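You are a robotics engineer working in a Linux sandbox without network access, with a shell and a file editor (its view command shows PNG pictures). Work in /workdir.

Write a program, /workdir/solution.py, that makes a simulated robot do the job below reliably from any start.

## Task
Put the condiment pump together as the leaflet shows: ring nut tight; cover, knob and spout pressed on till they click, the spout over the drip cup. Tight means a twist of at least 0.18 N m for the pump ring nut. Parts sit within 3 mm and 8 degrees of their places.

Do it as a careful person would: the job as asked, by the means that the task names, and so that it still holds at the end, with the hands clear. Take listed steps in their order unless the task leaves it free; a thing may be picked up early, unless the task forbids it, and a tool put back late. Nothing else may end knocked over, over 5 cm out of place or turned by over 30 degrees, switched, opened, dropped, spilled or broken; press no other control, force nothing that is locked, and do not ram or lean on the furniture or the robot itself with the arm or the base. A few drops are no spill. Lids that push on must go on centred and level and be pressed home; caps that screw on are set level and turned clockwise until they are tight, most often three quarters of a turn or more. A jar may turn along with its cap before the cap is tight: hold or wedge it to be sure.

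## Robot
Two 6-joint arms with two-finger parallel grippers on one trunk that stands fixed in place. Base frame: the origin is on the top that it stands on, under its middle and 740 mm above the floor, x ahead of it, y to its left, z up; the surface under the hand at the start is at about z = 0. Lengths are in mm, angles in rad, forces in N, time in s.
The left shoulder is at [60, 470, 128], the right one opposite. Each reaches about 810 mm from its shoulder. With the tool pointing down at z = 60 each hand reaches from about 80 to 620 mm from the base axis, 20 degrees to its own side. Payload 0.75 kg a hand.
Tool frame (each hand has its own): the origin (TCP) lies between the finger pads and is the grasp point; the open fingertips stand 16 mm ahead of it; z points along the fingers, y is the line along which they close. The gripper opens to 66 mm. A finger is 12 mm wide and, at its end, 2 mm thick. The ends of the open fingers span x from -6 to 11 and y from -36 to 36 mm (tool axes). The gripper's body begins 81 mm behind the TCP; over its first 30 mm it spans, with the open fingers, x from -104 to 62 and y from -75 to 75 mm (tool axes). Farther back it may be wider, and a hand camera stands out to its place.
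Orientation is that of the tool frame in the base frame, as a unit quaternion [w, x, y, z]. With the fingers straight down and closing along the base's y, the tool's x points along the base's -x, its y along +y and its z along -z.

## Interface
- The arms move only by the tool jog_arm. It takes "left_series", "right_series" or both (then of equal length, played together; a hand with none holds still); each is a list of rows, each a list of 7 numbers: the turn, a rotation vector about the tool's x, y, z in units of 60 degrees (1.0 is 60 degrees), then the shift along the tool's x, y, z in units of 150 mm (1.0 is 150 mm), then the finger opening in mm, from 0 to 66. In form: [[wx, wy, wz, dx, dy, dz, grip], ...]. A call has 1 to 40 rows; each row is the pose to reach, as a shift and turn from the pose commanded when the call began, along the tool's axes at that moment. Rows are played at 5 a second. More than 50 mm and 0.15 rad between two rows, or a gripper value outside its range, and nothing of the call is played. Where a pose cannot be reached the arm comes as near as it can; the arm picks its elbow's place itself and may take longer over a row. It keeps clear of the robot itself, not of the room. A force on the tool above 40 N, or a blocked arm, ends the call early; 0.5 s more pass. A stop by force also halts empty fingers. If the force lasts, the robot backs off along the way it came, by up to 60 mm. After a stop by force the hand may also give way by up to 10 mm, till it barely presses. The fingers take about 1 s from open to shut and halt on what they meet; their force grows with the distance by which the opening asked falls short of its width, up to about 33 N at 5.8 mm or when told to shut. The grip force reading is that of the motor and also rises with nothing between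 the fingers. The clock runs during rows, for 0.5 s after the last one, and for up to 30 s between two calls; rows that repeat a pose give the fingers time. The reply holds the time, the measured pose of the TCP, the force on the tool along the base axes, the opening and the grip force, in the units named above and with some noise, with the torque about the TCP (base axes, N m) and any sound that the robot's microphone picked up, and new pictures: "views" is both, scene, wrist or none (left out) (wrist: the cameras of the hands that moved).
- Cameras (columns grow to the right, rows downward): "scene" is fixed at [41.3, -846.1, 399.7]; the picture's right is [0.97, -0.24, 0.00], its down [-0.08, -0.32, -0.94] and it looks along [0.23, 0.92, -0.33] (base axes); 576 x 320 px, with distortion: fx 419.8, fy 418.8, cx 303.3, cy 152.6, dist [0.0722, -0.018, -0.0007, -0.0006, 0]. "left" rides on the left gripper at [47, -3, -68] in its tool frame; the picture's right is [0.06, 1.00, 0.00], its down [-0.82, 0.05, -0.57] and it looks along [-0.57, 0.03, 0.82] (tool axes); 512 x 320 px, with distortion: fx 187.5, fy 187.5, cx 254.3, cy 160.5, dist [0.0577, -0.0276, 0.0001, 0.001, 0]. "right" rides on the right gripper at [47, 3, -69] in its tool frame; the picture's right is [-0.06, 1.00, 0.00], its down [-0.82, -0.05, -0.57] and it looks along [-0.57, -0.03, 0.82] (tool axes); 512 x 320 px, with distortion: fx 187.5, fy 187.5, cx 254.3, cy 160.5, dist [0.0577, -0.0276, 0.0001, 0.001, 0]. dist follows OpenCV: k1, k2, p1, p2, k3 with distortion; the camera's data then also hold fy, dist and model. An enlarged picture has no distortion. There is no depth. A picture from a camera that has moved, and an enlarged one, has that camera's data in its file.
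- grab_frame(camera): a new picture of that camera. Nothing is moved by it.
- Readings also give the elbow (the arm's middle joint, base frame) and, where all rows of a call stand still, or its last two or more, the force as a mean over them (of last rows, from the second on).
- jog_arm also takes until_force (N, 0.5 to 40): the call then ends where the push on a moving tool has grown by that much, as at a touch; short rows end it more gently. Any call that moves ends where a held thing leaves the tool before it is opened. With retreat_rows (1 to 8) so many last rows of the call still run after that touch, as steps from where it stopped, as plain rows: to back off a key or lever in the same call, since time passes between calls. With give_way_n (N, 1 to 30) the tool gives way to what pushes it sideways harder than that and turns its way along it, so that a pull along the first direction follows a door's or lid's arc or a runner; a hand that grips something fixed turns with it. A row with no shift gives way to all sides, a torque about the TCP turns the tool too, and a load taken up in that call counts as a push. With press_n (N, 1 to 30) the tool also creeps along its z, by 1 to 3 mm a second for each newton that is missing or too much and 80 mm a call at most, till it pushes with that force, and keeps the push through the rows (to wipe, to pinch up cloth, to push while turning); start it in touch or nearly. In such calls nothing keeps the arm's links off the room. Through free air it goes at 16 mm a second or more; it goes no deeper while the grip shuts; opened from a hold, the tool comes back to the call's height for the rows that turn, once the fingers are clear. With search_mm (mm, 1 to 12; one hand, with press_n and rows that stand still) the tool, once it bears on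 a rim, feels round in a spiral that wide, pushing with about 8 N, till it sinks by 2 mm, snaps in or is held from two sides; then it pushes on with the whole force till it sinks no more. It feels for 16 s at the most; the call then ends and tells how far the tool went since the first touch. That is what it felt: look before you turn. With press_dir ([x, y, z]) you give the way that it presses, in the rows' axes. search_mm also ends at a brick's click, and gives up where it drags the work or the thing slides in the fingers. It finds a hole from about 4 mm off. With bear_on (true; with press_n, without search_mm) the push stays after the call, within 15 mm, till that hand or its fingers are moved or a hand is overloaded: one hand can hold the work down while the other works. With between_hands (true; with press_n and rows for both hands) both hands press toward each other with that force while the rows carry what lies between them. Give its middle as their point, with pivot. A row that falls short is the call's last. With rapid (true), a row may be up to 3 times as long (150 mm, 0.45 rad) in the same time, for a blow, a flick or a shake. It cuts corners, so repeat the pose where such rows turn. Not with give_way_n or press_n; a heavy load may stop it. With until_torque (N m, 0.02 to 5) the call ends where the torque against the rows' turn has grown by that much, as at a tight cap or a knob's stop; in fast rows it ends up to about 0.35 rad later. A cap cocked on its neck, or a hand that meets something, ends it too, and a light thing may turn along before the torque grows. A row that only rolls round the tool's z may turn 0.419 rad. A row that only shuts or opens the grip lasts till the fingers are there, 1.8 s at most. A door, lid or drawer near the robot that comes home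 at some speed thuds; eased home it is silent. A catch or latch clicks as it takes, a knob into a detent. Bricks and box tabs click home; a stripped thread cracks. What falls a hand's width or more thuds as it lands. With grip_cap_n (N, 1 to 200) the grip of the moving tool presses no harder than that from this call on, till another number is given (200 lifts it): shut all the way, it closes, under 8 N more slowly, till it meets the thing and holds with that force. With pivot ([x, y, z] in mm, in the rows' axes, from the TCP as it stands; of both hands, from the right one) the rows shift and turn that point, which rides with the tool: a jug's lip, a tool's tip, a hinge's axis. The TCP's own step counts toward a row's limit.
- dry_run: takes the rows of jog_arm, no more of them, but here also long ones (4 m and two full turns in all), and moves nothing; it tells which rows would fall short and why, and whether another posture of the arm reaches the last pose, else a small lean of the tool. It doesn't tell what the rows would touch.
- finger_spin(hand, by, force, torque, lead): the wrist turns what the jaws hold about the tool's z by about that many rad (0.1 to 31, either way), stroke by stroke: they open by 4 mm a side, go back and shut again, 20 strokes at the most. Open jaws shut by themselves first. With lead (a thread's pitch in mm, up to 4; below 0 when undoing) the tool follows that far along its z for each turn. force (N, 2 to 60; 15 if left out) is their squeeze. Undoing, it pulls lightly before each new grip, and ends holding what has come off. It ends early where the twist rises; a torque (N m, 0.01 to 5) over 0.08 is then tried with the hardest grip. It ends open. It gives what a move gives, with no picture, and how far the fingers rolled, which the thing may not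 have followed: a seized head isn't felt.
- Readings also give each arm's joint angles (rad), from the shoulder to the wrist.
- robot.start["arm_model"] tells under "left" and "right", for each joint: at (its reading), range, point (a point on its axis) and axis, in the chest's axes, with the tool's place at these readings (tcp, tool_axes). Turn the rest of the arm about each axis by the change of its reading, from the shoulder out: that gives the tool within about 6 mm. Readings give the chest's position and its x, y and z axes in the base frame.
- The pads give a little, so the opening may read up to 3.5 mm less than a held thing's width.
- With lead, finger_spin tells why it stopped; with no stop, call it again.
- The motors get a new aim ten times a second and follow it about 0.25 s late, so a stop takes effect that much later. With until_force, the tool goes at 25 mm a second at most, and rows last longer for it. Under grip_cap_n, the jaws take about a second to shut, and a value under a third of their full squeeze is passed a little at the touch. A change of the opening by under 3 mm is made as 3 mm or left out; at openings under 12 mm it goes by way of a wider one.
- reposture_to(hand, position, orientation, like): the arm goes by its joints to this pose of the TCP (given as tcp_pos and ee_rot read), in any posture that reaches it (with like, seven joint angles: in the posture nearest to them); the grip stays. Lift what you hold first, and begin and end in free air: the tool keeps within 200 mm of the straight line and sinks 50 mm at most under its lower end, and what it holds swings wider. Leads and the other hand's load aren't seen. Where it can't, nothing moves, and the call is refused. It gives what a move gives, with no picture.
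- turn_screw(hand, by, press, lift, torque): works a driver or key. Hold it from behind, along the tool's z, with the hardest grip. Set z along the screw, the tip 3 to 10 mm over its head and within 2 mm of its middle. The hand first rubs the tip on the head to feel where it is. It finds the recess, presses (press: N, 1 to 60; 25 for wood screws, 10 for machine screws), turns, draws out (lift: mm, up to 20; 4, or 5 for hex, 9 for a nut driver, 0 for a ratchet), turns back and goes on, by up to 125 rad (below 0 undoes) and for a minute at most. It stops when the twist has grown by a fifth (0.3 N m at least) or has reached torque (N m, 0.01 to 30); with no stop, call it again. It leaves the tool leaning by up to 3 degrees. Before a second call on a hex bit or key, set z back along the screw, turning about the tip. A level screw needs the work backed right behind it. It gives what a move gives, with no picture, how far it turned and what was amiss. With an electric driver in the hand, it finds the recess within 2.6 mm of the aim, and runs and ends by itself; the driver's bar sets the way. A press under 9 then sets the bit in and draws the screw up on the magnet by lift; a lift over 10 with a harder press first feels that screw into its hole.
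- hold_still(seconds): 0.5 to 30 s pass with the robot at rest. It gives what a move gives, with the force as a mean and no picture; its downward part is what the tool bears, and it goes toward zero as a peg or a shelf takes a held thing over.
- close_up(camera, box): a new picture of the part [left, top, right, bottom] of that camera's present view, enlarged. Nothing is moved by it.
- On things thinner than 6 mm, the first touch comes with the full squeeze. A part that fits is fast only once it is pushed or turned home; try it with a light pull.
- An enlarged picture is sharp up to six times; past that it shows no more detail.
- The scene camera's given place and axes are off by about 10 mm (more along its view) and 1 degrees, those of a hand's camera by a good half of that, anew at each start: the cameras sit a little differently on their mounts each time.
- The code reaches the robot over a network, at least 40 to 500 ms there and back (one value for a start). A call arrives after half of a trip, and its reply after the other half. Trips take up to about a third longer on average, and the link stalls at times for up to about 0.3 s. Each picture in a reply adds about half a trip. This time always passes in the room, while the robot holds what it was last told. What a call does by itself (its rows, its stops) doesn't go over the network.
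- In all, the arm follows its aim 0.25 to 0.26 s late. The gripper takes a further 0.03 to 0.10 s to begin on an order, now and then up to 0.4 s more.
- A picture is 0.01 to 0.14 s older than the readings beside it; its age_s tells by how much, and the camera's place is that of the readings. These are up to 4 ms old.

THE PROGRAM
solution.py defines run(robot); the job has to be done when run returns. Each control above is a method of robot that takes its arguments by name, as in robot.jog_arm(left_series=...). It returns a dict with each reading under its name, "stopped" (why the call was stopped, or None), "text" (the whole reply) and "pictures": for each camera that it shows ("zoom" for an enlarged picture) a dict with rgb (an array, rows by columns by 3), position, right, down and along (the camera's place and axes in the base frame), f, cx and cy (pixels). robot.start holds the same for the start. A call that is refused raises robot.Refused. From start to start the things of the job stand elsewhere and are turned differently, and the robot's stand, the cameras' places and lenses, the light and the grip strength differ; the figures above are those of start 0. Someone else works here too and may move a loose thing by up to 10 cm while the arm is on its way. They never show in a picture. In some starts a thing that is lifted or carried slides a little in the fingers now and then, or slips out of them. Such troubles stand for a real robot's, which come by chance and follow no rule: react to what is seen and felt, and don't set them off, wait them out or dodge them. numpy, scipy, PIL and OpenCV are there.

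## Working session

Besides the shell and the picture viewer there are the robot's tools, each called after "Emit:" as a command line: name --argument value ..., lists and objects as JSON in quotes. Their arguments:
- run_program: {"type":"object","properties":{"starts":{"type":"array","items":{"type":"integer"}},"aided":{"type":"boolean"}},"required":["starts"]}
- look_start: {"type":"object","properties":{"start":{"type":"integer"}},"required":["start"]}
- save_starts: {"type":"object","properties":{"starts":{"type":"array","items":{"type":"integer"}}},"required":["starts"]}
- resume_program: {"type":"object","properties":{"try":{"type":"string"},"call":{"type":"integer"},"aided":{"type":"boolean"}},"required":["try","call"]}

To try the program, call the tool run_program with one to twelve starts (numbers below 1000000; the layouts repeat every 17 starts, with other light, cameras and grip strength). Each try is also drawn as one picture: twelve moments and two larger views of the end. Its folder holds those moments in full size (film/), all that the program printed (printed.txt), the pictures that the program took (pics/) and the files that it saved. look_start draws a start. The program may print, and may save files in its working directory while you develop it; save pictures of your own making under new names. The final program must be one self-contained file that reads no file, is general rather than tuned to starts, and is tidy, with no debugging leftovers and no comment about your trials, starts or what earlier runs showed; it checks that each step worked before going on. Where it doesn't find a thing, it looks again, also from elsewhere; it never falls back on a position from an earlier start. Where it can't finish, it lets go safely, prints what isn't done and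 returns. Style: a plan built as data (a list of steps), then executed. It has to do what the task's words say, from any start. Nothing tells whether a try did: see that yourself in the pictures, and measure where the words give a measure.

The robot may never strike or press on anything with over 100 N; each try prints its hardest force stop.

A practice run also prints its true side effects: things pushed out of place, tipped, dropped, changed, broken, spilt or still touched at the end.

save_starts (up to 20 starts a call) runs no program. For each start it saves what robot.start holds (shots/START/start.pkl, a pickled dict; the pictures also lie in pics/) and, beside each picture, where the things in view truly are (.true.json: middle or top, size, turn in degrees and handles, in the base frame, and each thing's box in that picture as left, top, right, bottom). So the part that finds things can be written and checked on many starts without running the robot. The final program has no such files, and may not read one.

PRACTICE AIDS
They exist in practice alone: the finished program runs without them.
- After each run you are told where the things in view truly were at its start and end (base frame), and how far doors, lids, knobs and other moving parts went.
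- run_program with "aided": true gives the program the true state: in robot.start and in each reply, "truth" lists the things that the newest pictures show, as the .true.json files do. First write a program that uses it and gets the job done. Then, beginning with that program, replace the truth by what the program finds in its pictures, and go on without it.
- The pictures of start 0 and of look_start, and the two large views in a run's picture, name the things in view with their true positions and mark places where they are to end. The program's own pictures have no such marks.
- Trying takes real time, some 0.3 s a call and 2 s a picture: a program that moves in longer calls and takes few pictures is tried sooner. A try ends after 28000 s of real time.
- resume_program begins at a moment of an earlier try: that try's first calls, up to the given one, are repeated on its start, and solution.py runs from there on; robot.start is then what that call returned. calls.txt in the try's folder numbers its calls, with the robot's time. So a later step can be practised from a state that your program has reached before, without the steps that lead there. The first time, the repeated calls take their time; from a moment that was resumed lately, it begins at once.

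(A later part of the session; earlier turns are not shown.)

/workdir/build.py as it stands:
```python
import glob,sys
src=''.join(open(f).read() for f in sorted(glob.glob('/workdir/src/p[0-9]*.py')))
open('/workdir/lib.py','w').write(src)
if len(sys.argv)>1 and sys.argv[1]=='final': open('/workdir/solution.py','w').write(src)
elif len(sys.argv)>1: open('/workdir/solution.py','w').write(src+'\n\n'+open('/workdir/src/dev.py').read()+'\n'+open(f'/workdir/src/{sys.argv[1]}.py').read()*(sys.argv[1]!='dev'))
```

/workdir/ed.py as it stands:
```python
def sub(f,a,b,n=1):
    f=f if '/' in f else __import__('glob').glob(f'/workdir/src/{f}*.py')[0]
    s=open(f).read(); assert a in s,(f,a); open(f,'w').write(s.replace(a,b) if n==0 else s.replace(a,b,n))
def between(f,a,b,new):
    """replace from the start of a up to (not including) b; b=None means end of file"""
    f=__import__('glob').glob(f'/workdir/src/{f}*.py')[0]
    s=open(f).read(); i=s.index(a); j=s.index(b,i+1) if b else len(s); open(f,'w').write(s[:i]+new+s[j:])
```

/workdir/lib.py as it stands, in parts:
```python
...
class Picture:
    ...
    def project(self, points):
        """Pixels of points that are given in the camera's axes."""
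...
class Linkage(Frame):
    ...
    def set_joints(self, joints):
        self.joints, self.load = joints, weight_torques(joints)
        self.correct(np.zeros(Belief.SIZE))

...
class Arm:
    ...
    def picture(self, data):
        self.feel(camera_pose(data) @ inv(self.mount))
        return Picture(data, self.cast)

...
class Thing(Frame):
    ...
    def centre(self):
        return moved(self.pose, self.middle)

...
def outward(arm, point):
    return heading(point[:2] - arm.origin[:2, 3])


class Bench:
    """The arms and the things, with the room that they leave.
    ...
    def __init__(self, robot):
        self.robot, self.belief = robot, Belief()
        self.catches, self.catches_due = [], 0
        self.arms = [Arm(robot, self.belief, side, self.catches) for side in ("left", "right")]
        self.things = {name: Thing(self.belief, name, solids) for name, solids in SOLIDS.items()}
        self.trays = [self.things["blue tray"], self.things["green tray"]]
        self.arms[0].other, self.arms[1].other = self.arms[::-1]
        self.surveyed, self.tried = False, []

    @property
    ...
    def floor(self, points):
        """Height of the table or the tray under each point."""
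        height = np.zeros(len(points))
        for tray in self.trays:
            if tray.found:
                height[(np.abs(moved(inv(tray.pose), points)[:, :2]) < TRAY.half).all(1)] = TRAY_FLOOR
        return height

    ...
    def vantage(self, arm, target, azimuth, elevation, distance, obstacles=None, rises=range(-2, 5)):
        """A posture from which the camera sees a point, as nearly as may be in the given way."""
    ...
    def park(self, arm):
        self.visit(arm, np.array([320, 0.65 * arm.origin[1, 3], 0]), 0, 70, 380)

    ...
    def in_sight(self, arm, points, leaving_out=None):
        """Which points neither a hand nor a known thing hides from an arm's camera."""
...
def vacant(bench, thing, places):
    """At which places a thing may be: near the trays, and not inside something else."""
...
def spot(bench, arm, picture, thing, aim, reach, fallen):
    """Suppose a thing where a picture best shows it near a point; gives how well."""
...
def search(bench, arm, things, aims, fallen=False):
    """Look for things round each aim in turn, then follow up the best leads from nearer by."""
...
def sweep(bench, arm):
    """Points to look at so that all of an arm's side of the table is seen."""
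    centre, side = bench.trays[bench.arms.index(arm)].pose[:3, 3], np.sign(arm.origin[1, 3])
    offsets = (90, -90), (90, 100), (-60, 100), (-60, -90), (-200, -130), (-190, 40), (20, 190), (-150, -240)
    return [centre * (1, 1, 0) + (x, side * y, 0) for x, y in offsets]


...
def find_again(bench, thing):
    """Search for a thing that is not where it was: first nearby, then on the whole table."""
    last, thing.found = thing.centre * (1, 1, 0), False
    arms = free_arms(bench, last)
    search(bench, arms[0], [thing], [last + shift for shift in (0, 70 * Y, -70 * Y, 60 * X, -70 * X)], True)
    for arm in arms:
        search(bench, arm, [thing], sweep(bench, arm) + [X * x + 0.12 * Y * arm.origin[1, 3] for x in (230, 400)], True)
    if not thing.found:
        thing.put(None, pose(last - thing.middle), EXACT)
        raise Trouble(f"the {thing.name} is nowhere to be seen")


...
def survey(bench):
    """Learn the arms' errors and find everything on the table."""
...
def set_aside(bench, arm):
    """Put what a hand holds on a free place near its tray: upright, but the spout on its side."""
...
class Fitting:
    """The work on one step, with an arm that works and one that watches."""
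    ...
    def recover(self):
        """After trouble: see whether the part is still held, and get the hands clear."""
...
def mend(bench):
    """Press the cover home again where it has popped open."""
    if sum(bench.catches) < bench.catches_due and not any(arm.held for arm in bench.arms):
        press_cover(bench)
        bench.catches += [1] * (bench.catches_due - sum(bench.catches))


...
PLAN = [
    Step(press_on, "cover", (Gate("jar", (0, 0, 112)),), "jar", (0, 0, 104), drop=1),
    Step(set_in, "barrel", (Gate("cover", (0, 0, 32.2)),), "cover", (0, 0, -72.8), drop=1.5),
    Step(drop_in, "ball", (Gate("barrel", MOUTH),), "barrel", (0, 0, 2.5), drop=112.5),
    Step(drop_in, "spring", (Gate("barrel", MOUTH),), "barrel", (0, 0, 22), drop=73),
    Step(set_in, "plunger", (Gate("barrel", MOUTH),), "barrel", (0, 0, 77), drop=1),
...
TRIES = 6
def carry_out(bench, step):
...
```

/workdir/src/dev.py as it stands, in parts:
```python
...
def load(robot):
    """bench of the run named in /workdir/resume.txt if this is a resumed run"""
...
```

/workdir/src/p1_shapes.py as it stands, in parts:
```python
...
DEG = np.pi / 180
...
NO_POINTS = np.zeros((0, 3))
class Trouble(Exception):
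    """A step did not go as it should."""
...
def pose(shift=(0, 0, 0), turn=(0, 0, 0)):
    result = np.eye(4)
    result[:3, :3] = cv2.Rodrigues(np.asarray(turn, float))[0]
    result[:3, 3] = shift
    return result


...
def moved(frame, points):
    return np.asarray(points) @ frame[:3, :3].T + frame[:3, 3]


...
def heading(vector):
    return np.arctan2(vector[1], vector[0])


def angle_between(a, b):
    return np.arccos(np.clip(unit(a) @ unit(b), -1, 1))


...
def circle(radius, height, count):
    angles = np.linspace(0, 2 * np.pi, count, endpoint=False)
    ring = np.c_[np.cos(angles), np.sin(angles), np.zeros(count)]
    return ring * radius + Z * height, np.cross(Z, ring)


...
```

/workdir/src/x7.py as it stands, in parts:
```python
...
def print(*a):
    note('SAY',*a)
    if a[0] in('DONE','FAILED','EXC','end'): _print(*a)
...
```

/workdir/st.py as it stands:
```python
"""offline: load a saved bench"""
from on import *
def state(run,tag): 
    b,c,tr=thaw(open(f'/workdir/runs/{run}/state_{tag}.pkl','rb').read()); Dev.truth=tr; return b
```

View /workdir/v/a.png

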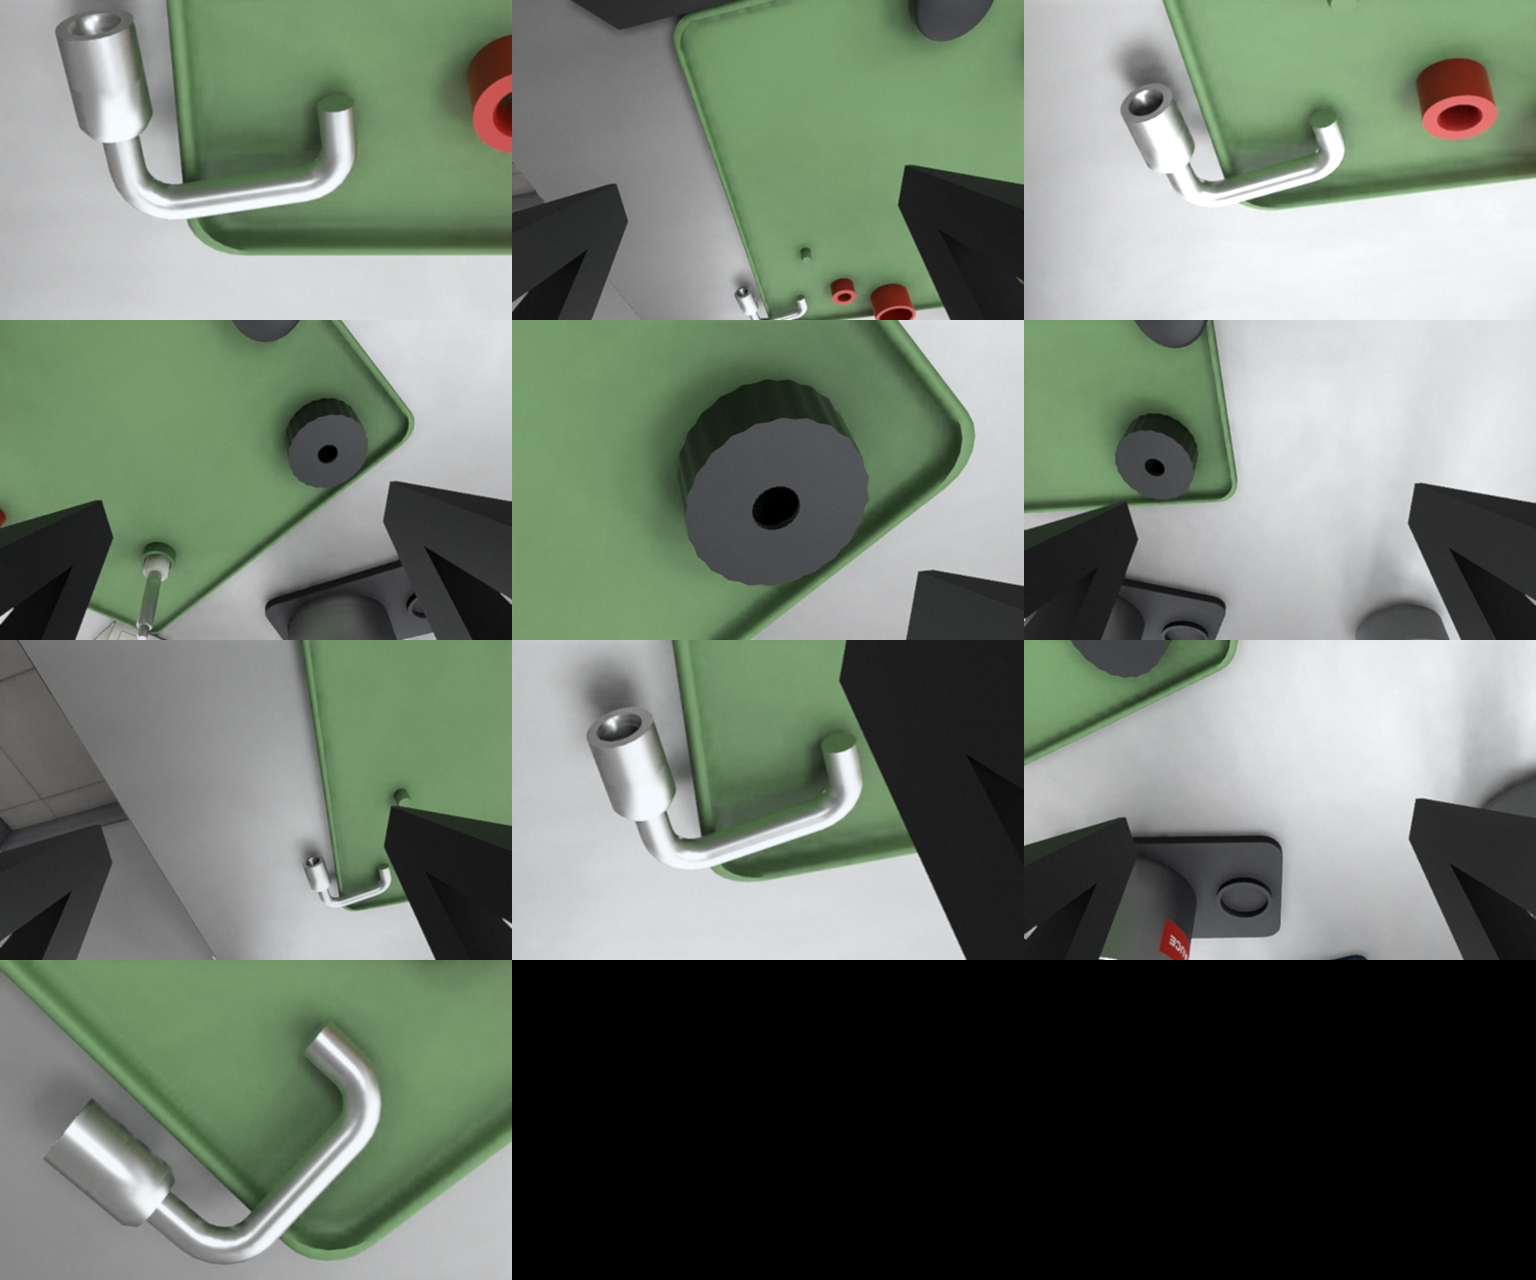

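```bash
cd /workdir && cat > t16.py <<'E'
from st import *
import sys
def cover(b,arm,aim,G):
    try: q=b.vantage(arm,aim,outward(arm,aim),58*DEG,290,NO_POINTS)
    except Trouble: return np.zeros(len(G),bool)
    arm.linkage.set_joints(q); arm.gap=66
    lens=arm.lens; cam=inv(arm.camera.pose)
    seen=moved(cam,aim[None]); px=lens.project(seen); scale=lens.focal[0]/seen[0,2]
    share=(2*125*scale/lens.size).max(); half=lens.size/2*np.clip(max(share,.17*scale),1/6,.99)
    mid=np.clip(px[0],half,lens.size-half)
    ok=(np.abs(G-aim)[:,:2]<190).all(1)
    for d in np.vstack([circle(20,4,6)[0],circle(20,28,6)[0]]):
        P=moved(cam,G+d); ok&=(np.abs(lens.project(P)-mid)<half).all(1)&(P[:,2]>15)
    idx=np.where(ok)[0]
    for d in circle(12,15,4)[0]:
        ok[idx]&=b.in_sight(arm,G[idx]+d)
    return ok
if __name__=='__main__':
  for run in sys.argv[1:]:
    b=state(run,'survey')
    for t in b.things.values():
        if t.name not in('jar','blue tray','green tray'): t.found=False
    xs=np.arange(500,40,-20); ys=np.arange(620,-640,-12); G=np.array([(x,y,0.) for x in xs for y in ys])
    C=np.zeros(len(G),int)
    for arm in b.arms:
        q0=arm.joints
        for aim in sweep(b,arm)+[X * x + 0.12 * Y * arm.origin[1, 3] for x in (230, 400)]: C+=cover(b,arm,aim,G)
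        arm.linkage.set_joints(q0)
    V=vacant(b,b.things['knob'],G); tray=b.floor(G)>0
    print(run,[t.pose[:2,3].round() for t in b.trays])
    for i,x in enumerate(xs):
        print(f'{x:4d}',''.join((' ' if not V[k] else ('#' if tray[k] else '.') if C[k]==0 else str(C[k])) for k in range(i*len(ys),(i+1)*len(ys))))
E
python t16.py 045_start43 043_start24
```

```text
045_start43 [array([324., 271.]), array([ 328., -343.])]
 500                                                                                                          
 480        1222111112222222111222221111                                        11111#1112111122222222211111  
 460        122222212222222211122221111111222222333322222212222233222222211111111111111222111112222222111111  
 440        12222222222233211122221121111222223433222221111 122222232222212222221111122333221112222222111111  
 420        1122222222223322212222122111112222444222111111      11111222322222221111122333222223333222211111  
 400        1222222222233322####1333332221122344443111111           1122222222#2#111113333222223333333333331  
 380        .12222222223332#1####34444211111233443321111               12222221#2#22223222222223333333333322  
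 360        1123322222233332##1#333344222222224444322111              11222222222222111333332233333333333221  
 340        1122221111333333333333332223222233334444432               22222222222111112332333333333333332211  
 320        112222221222222232333332221112233333344554               332222222112222222121222222222222222111  
 300        1122222222222223###22222111111233333455555              2233321111122222222322122222222222211111  
 280        11222222222222333#11222111122112233445445               2333221121222222222333111111222222211111  
 260        1121111111111222211111111222232233345444               43332222223332233333322221111211111111111  
 240        ..111111111222222#1111122223333233354444              5433222221333333333322222222122211111.....  
 220        .....11111222222#1#1122233344333234443333             5532223333333333232222222222222221111111..  
 200        .........222222222222222223333333245333345555        5552222223333333311111222222222222211111...  
 180        ....    ..111222222222221123333333345445555555544   44432222233333332211111111111111 2221111....  
 160                    1111122222111122333333324445444444433444444322233333333222111111111           ......  
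 140                      111111111111222233333244544444433234444433222213333222221111111    1     .    ....  
 120                       111111111112222222221234444444443344443333221122222222211111              .   ...  
 100           ......   .   11111111112222221111223333333343333333333221122222222211111      111...       ..  
  80          ........      11111111..111111111122222        1222333321112222222221111      111.....   .  ..  
  60          ........      1111111...1111111111222            1222331111111111111.111      11.......     ..  
043_start24 [array([327., 370.]), array([ 296., -237.])]
 500                                                                                                          
 480 111112222222111112211##1111                                       211112222111111111.....11111           
 460 11111122222211111222##111111111111111222221222222223333333333222333311223332222222222111111121           
 440 1111112222211111122211112111222221112222122221111222333333333332233322223333222222222111112221           
 420 112222333332222112332222111122222221121112111   1222223333333332222322222333222322222222222221           
 400 22333333333322#####233322112222222221.11         222222334433332221112222223333332222222222221           
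 380 12233333333322#####33332112222222221              222222344423222#1112322222333332222222222211           
 360 112233333333333###332212112222222222              23222443334432111112242222233333222222222211           
 340 111223333333333332222###112222222222               2234444334432211123433222223333222222233111           
 320 1111122222222222212331111111112222222              3344444433333322233333322223#33322211222111           
 300 111111222222221#1#3322211111111111222               654445443333444222233332233332222112222211           
 280 1111112222111111#333222211111122122222              665754444333432222223432222222222222222211           
 260 221112111211111122233222331222211222222              54445544332332222222322122222222222222211           
 240 111111112221111222222333433222211122322              5444454443222222222212222322222222222221.           
 220 ..1111112222122###2222232333322211213333              5444444443222122221112222222111111111...           
 200 ...1111222222222222222211333332222223333            555444434553222211211112222222111111......           
 180 ...1..11111    11111111112233333223333333      55555555444444543333321##11222222221111..... ..           
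 160 .......            1111112222333322344333445565555554443444334333333211222222222221...                   
 140 .....                1111222222333123333333345444344444433334333333211222222222221..    .                
 120 ....                  111222222222123333333345444433344433333333332211111222221111                       
 100 ...   .   .11111   1   11222221111123333333335444444444433423333322211111111111111      ......           
  80 ...      ....1111      1111111111111333332222322        2221222222222111111111111      .......           
  60 ...      .....111      1..11111111113333322223            21222222222111111111111      .......           
```

```bash
cd /workdir && python - <<'E'
from ed import *
sub('p5','''    offsets = (90, -90), (90, 100), (-60, 100), (-60, -90), (-200, -130), (-190, 40), (20, 190), (-150, -240)
''','''    offsets = ((90, -90), (90, 100), (-60, 100), (-60, -90), (-150, 0), (10, 0), (-200, -130), (-190, 40), (20, 190),
               (-100, 200), (-150, -240))
''')
sub('p5','''    for arm in arms:
        search(bench, arm, [thing], sweep(bench, arm) + [X * x + 0.12 * Y * arm.origin[1, 3] for x in (230, 400)], True)
''','''    for arm in arms:
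        aims = sweep(bench, arm) + [X * x + 0.12 * Y * arm.origin[1, 3] for x in (230, 400)]
        search(bench, arm, [thing], aims + bench.random.uniform(-30, 30, 3) * (1, 1, 0), True)
''')
sub('p4','''        self.surveyed, self.tried = False, []
''','''        self.surveyed, self.tried, self.random = False, [], np.random.default_rng(0)
''')
E
python build.py x11; python t16.py 045_start43 043_start24; grep -c . runs/045_start48/calls.txt; grep -n "close_up" runs/045_start48/calls.txt | tail -75 | head -12 | cut -c1-150; ls runs/045_start48/pics/*.png | sed 's/.*\///' | sort -n | tail -70 | tr '\n' ' '
```

```text
045_start43 [array([324., 271.]), array([ 328., -343.])]
 500                                                                                                          
 480        1222111112223222111222332222                                        2222212223221122222222211111  
 460        122222212222332211122332222222332222333322222212222233222222212222222222222333221112222222111111  
 440        12222222222344311122232232222333333433222221111 122222232233323333332222233444331112222222111111  
 420        1122222222234433212233233222223333555222111111      11111233433333332222233444332223333222211111  
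 400        1222222222244433####1444443332233455553111111           1122333333#3#222224444333223334333333331  
 380        .12222222224443#1####45555322222344553321111               12233331#3#33334333333223444444433322  
 360        1123322233355553##11444455333333334444322111              11222233333333232444443344444444444321  
 340        2233332222455544455444443334343333334444432               22222223333222334443444444444444443322  
 320        223333332334443354544443332334433333344554               332222222123344444332333333343333333222  
 300        2233333333333235###33333223333343333455555              2233321111124444444533233333333333322222  
 280        22333333333332444#33333233344334333445445               2333221121344444444554222112233333322222  
 260        2232222222222333322432333444454455455444               43332222335554455555533432223322222222222  
 240        11222222222344444#3222344445555454454444              543322222245555555443333444434432222211111  
 220        1111122222334444#3#2233355566544345543333             553222344444444434333333444444433222222211  
 200        111111111333344444333333334444444356433345555        5552223334444444422222333334444433322222111  
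 180        1111    11222344433333332234444444456545555555544   44432223344444443322222222222223 33322221111  
 160                    2223333333222233444444435545444444433444444322233334444333222222222           111111  
 140                      112222222222333344443244544444433234444433222213333223332222222    1     .    1111  
 120                       112222222223332222221234444444443344443333221122222222322222              .   111  
 100           ......   .   11222222223322221111223333333343333333333221122222222322222      111...       ..  
  80          ........      1112222211222211111122222        1222333321112222223332222      111.....   .  ..  
  60          ........      11111221112222221111222            12223311111111122221221      11.......     ..  
043_start24 [array([327., 370.]), array([ 296., -237.])]
 500                                                                                                          
 480 111112222222111223322112222                                       212222222111111111.....11111           
 460 1111112222221112233311222222222222211222221222222223333333333222334422323332222222222111111121           
 440 1111112222211111233322223222333332222222122221111222333333333332344433333333222223222111112221           
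 420 112222333332222112443333222233333331121112111   1222223333333343333433333333222333222222222221           
 400 22334444444422#####344433223333332221.11         222222334434443332223333323333443222222222221           
 380 23344444555322####144443223333332221              22222234553433312223433332334443322222222211           
 360 223344444554434###443323223333222222              23222454445543221223353333344455432222222211           
 340 222334444554444443334211223332222222               2234455445543322234544333334455443333333111           
 320 2222233334433333323453333222112222222              3344455544444433344454433334#55543322333221           
 300 222222333343332#2#4544433332211111222               654456554444555333345553344444333223333322           
 280 2222223333221222#445444433333233222222              665754455444543333335654433323333333333322           
 260 332223222332211232355444553444411222222              54445545453443333333544343223333333333322           
 240 222222223343332343333444555444322122322              54444555543443333333344434433333333333321           
 220 112222223344344###3333343444433322323333              5444455554444344443323444433222222222111           
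 200 1112222334444444333333322444443333333333            555444445675444433432223444433222222111111           
 180 11121122223    22222222223344444323333333      55555555444455654445543112233344333222211111 11           
 160 1111111            2222223333433322344333445565555554443445445444444322333333443332111                   
 140 11111                222233322233312333333334544434444443344544444432233333333322111    1                
 120 ....                  222332222222123333333345444433344433444444443322222333332111                       
 100 ...   .   .11111   2   22333221111123333333335444444444434534444433322222222221111      ...111           
  80 ...      ....1111      2222222211111333332222322        2332333333333222222222111      .......           
  60 ...      .....111      21122211111113333322223            32333333333222222222111      .......           
1738
1569:1569 4617.5 s close_up
1573:1573 4631.9 s close_up
1576:1576 4643.5 s close_up
1577:1577 4652.1 s close_up
1579:1579 4658.2 s close_up
1580:1580 4666.9 s close_up
1582:1582 4673.7 s close_up
1583:1583 4681.1 s close_up
1585:1585 4687.5 s close_up
1586:1586 4695.0 s close_up
1588:1588 4701.9 s close_up
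1589:1589 4711.3 s close_up
1664_zoom.png 1666_zoom.png 1667_zoom.png 1669_zoom.png 1670_zoom.png 1672_zoom.png 1673_zoom.png 1676_zoom.png 1678_zoom.png 1681_zoom.png 1683_zoom.png 1686_zoom.png 1689_zoom.png 1692_zoom.png 1693_zoom.png 1695_zoom.png 1696_zoom.png 1699_zoom.png 1700_zoom.png 1703_zoom.png 1704_zoom.png 1706_zoom.png 1707_zoom.png 1710_zoom.png 1711_zoom.png 1715_zoom.png 1716_zoom.png 1719_zoom.png 1720_zoom.png 1722_zoom.png 1723_zoom.png 1725_zoom.png 1726_zoom.png 1729_zoom.png 1732_zoom.png 1735_zoom.png 1738_zoom.png 1741_zoom.png 1745_zoom.png 1749_zoom.png 1751_zoom.png 1754_zoom.png 1757_zoom.png 1758_zoom.png 1760_zoom.png 1761_zoom.png 1764_zoom.png 1765_zoom.png 1768_zoom.png 1770_zoom.png 1771_zoom.png 1774_zoom.png 1775_zoom.png 1779_zoom.png 1780_zoom.png 1783_zoom.png 1784_zoom.png 1786_zoom.png 1788_zoom.png 1789_zoom.png 1792_zoom.png 1795_zoom.png 1798_zoom.png 1801_zoom.png 1804_zoom.png 1807_zoom.png 1810_zoom.png 1813_zoom.png 1817_zoom.png 1820_zoom.png 
```

```bash
cd /workdir && cat > t15.py <<'E'
from st import *
run='045_start48'
fs=sorted(glob.glob(f'/workdir/runs/{run}/pics/*_zoom.png'),key=lambda f:int(os.path.basename(f).split('_')[0]))[-330:]
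n=0
for f in fs:
    d=json.load(open(f[:-4]+'.json')); P=np.array([338,-364,22.])-d['position']; c=np.array([P@d['right'],P@d['down'],P@d['along']])
    u=c[:2]/c[2]*d['f']+(d['cx'],d['cy'])
    if c[2]<0 or d['f']<600 or abs(u[0]-256)>120 or abs(u[1]-160)>70 or d['position'][1]>0: continue
    d['rgb']=cv2.imread(f)[...,::-1].copy()
    b=state(run,'cup'); th=b.things['spout']; th.found=False; arm=b.arms[1]
    pic=arm.picture(d); arm.gap=0
    t=time.time(); m=spot(b,arm,pic,th,np.array([338,-364,0.]),27,True)
    print(os.path.basename(f),round(m,2),th.centre.round(0),round(angle_between(th.pose[:3,2],Z)/DEG),round(heading(th.pose[:3,0])/DEG+90),round(time.time()-t,1)); n+=1
    if n>7: break
E
python t15.py
```

```text
1063_zoom.png 0.73 [ 338. -364.   21.] 33 246 2.0
1081_zoom.png 0.36 [ 338. -361.   21.] 33 246 1.8
1087_zoom.png 0.4 [ 317. -360.   25.] 20 258 2.0
1177_zoom.png 0.74 [ 338. -361.   21.] 33 246 2.1
1180_zoom.png 0.69 [ 338. -361.   21.] 33 246 2.1
1183_zoom.png 0.74 [ 338. -364.   21.] 33 246 2.1
1195_zoom.png 0.39 [ 327. -358.   30.] 7 246 1.9
1197_zoom.png 0.43 [ 330. -358.   30.] 7 246 2.1
```

```bash
cd /workdir && python - <<'E'
from ed import *
between('p8','def carry_out(',None,'''def carry_out(bench, step):
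    fit = Fitting(bench, step)
    for _ in range(TRIES):
        try:
            mend(bench)
            return step.action(fit)
        except Exception as trouble:
            print(f"{step.part}: {trouble}")
            with suppress(Trouble):
                fit.recover()
    raise Trouble(f"giving up on the {step.part}")


def leave(bench):
    """Put down what is still held, and take the hands away."""
    for arm in sorted(bench.arms, key=lambda arm: not arm.held):
        try:
            if arm.held:
                set_aside(bench, arm)
            bench.park(arm)
        except Exception as trouble:
            print(f"The {arm.side} arm stays where it is: {trouble}")


def run(robot):
    bench, to_do = Bench(robot), list(PLAN)
    try:
        survey(bench)
        while to_do:
            carry_out(bench, to_do[0])
            to_do.pop(0)
        print("The pump is together.")
    except Exception as trouble:
        print(f"Stopped, {trouble}. Not done:", ", ".join(f"{step.action.__name__} {step.part}" for step in to_do))
    leave(bench)
''')
E
python build.py x11; grep -H "SAY" runs/04[0-3]_*/log.txt | grep -v "DONE\|end\|tight at\|clicked" | sed 's/runs.//; s/log.txt//' | cut -c1-150 | awk -F'SAY' '{print $2}' | sed 's/[0-9]\+/N/g' | sort | uniq -c | sort -rn | head -40
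```

```text
      6  spout: no free way for the right arm
      6  knob: the left arm was stopped: stopped in row N (left hand): the force on the tool passed its limit at N N (the readings are f
      6  ball: no hand can get at the ball
      5  spring: the spring does not show clearly
      4  spout: there is no place for the spout
      4  nut: the nut has moved
      4  knob: the right arm was stopped: stopped in row N (right hand): the force on the tool passed its limit at N N (the readings are
      4  knob: the left arm was stopped: stopped in row N (left hand): the force on the tool passed its limit at N N (the readings are 
      3  cover: the left arm was stopped: stopped in row N (left hand): the force on the tool passed its limit at N N (the readings are 
      2  spout: the spout is not on its seat
      2  nut: the cover has come off
      2  knob: the left arm was stopped: stopped in row N (left hand): the force on the tool passed its limit at N N (the readings are
      2  ball: the ball has moved
      2  FAILED giving up on the spout
      2  FAILED giving up on the knob
      1  spring: the left arm does not get through
      1  spout: the right arm was stopped: stopped in row N (right hand): the held thing left the tool; the commanded pose is now the mea
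      1  spout: the right arm was stopped: stopped in row N (right hand): the force on the tool passed its limit at N N (the readings 
      1  plunger: the right arm was stopped: stopped in row N (right hand): the held thing left the tool; the commanded pose is now the m
      1  knob: the right arm was stopped: stopped in row N (right hand): the force on the tool passed its limit at N N (the readings ar
      1  cover: the left arm was stopped: stopped in row N (left hand): the force on the tool passed its limit at N N (the readings are
      1  cover: the cover had to be taken anew
      1  collar: the right arm does not get through
      1  ball: the left arm fell short
      1  ball: the fingers closed to N mm on the ball
      1  The right arm stays where it is: there is no place for the spout
      1  The right arm stays where it is: no free way for the right arm
      1  The left arm stays where it is: the left arm does not get through
      1  FAILED giving up on the spring
      1  FAILED giving up on the ball
      1  EXC Trouble('the blue tray is not to be seen')
```

```bash
cd /workdir && grep -H -B7 -A4 "SAY.*held thing left" runs/04*_*/log.txt | grep -v " match" | sed 's/runs.//; s/log.txt//' | cut -c1-230 | head -60
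```

```text
040_start1/-[552] grip r 0.00 -> 10.70 33.60
040_start1/-[554] line r to [ 384.3 -270.8   98.1] err [1.18 1.05 0.18] rot [-0.12 -0.12  0.25] F [ 3.5  2.8 -1.9] gap 10.70 Tz -0.01
040_start1/-[555] line r to [ 385.5 -269.8  116.3] err [ 0.08  0.62 -0.57] rot [-0.16  0.08  0.3 ] F [ 2.9  2.5 -0.2] gap 10.70 Tz -0.02
040_start1/-[556] STOPPED jog_arm stopped in row 8 (right hand): the held thing left the tool; the commanded pose is now the measured one
040_start1/-[556] STOPTEXT ["right joints allow a turn about the tool's z of: [2.967, -2.967]", 'stops so far: 3, the hardest at 40 N', 'stopped in row 8 (right hand): the held thing left the tool; the commanded pose is now the me
040_start1/:[556] SAY plunger: the right arm was stopped: stopped in row 8 (right hand): the held thing left the tool; the commanded pose is now the measured one
040_start1/-[556] WHERE command < command < follow < follow < line < pick_up < fetch < bring < set_in < carry_out
040_start1/-[557] grip r 0.00 -> 0.00 24.40
040_start1/-[558] push r [0. 0. 0.] tcp [ 386.61 -268.63  141.19] F [ 0.14 -0.18 -2.73] T [-0.17  0.14  0.02] lag [ 0. -0.  1. -3. -0.  1.]
040_start1/-[558] RECOVERED [None, None] est-truth [ 27.11 -32.87  23.  ] truth [360.0, -235.0, 22.0] tilt 98 yaw 18.0 est tilt 0.0 yaw 90.0 age 0
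--
041_start8/-[931] line r to [ 391.6 -454.3   22.9] err [0.15 0.13 0.56] rot [-0.15  0.07 -0.14] F [ 0.9  0.  -1.2] gap 25.90 Tz -0.01
041_start8/-[933] grip r 0.00 -> 17.60 29.60
041_start8/-[935] STOPPED jog_arm stopped in row 6 (right hand): the held thing left the tool; the commanded pose is now the measured one
041_start8/-[935] STOPTEXT ["right joints allow a turn about the tool's z of: [2.793, -3.316]", 'stops so far: 2, the hardest at 43 N', 'stopped in row 6 (right hand): the held thing left the tool; the commanded pose is now the me
041_start8/:[935] SAY spout: the right arm was stopped: stopped in row 6 (right hand): the held thing left the tool; the commanded pose is now the measured one
041_start8/-[935] WHERE command < command < follow < follow < line < pick_up < fetch < bring < push_on < carry_out
041_start8/-[936] grip r 0.00 -> 0.00 22.60
041_start8/-[937] push r [0. 0. 0.] tcp [ 391.39 -454.36   35.19] F [-0.67 -0.44 -3.03] T [ 0.13 -0.14 -0.02] lag [-1.  1.  2. -0. -1. -3.]
041_start8/-[937] RECOVERED [None, None] est-truth [26.91  4.25 12.65] truth [392.0, -435.0, 16.0] tilt 89 yaw -96.0 est tilt 0.0 yaw 90.0 age 0
--
045_start68/-[189] line l to [243.2 294.3  35.3] err [-0.29 -0.43  0.22] rot [ 0.04 -0.19  0.1 ] F [-2.4 -1.4 -1.8] gap 47.50 Tz 0.15
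045_start68/-[191] grip l 0.00 -> 37.50 32.90
045_start68/-[193] line l to [243.2 293.6  48.5] err [-0.68  0.83 -1.38] rot [-0.22 -0.06  0.08] F [-2.1  1.3 -1.6] gap 37.50 Tz 0.00
045_start68/-[194] STOPPED jog_arm stopped in row 12 (left hand): the held thing left the tool; the commanded pose is now the measured one
045_start68/-[194] STOPTEXT ["left joints allow a turn about the tool's z of: [4.189, -1.745]", 'stopped in row 12 (left hand): the held thing left the tool; the commanded pose is now the measured one'] from [-0.37 -1.52  2.31 -0.
045_start68/:[194] SAY cover: the left arm was stopped: stopped in row 12 (left hand): the held thing left the tool; the commanded pose is now the measured one
045_start68/-[194] WHERE command < command < follow < follow < line < pick_up < pick_up < fetch < bring < press_on < carry_out
045_start68/-[195] grip l 0.00 -> 0.00 22.70
045_start68/-[196] push l [0. 0. 0.] tcp [242.62 294.6   64.63] F [-1.33  1.2  -1.39] T [-0.07  0.21 -0.08] lag [ 0.  2. -1.  2.  5.  1.]
045_start68/-[196] RECOVERED [None, None] est-truth [-8.12  3.6  -3.9 ] truth [249.0, 285.0, 20.0] tilt 0 yaw -107.0 est tilt 0.0 yaw 90.0 age 0
```

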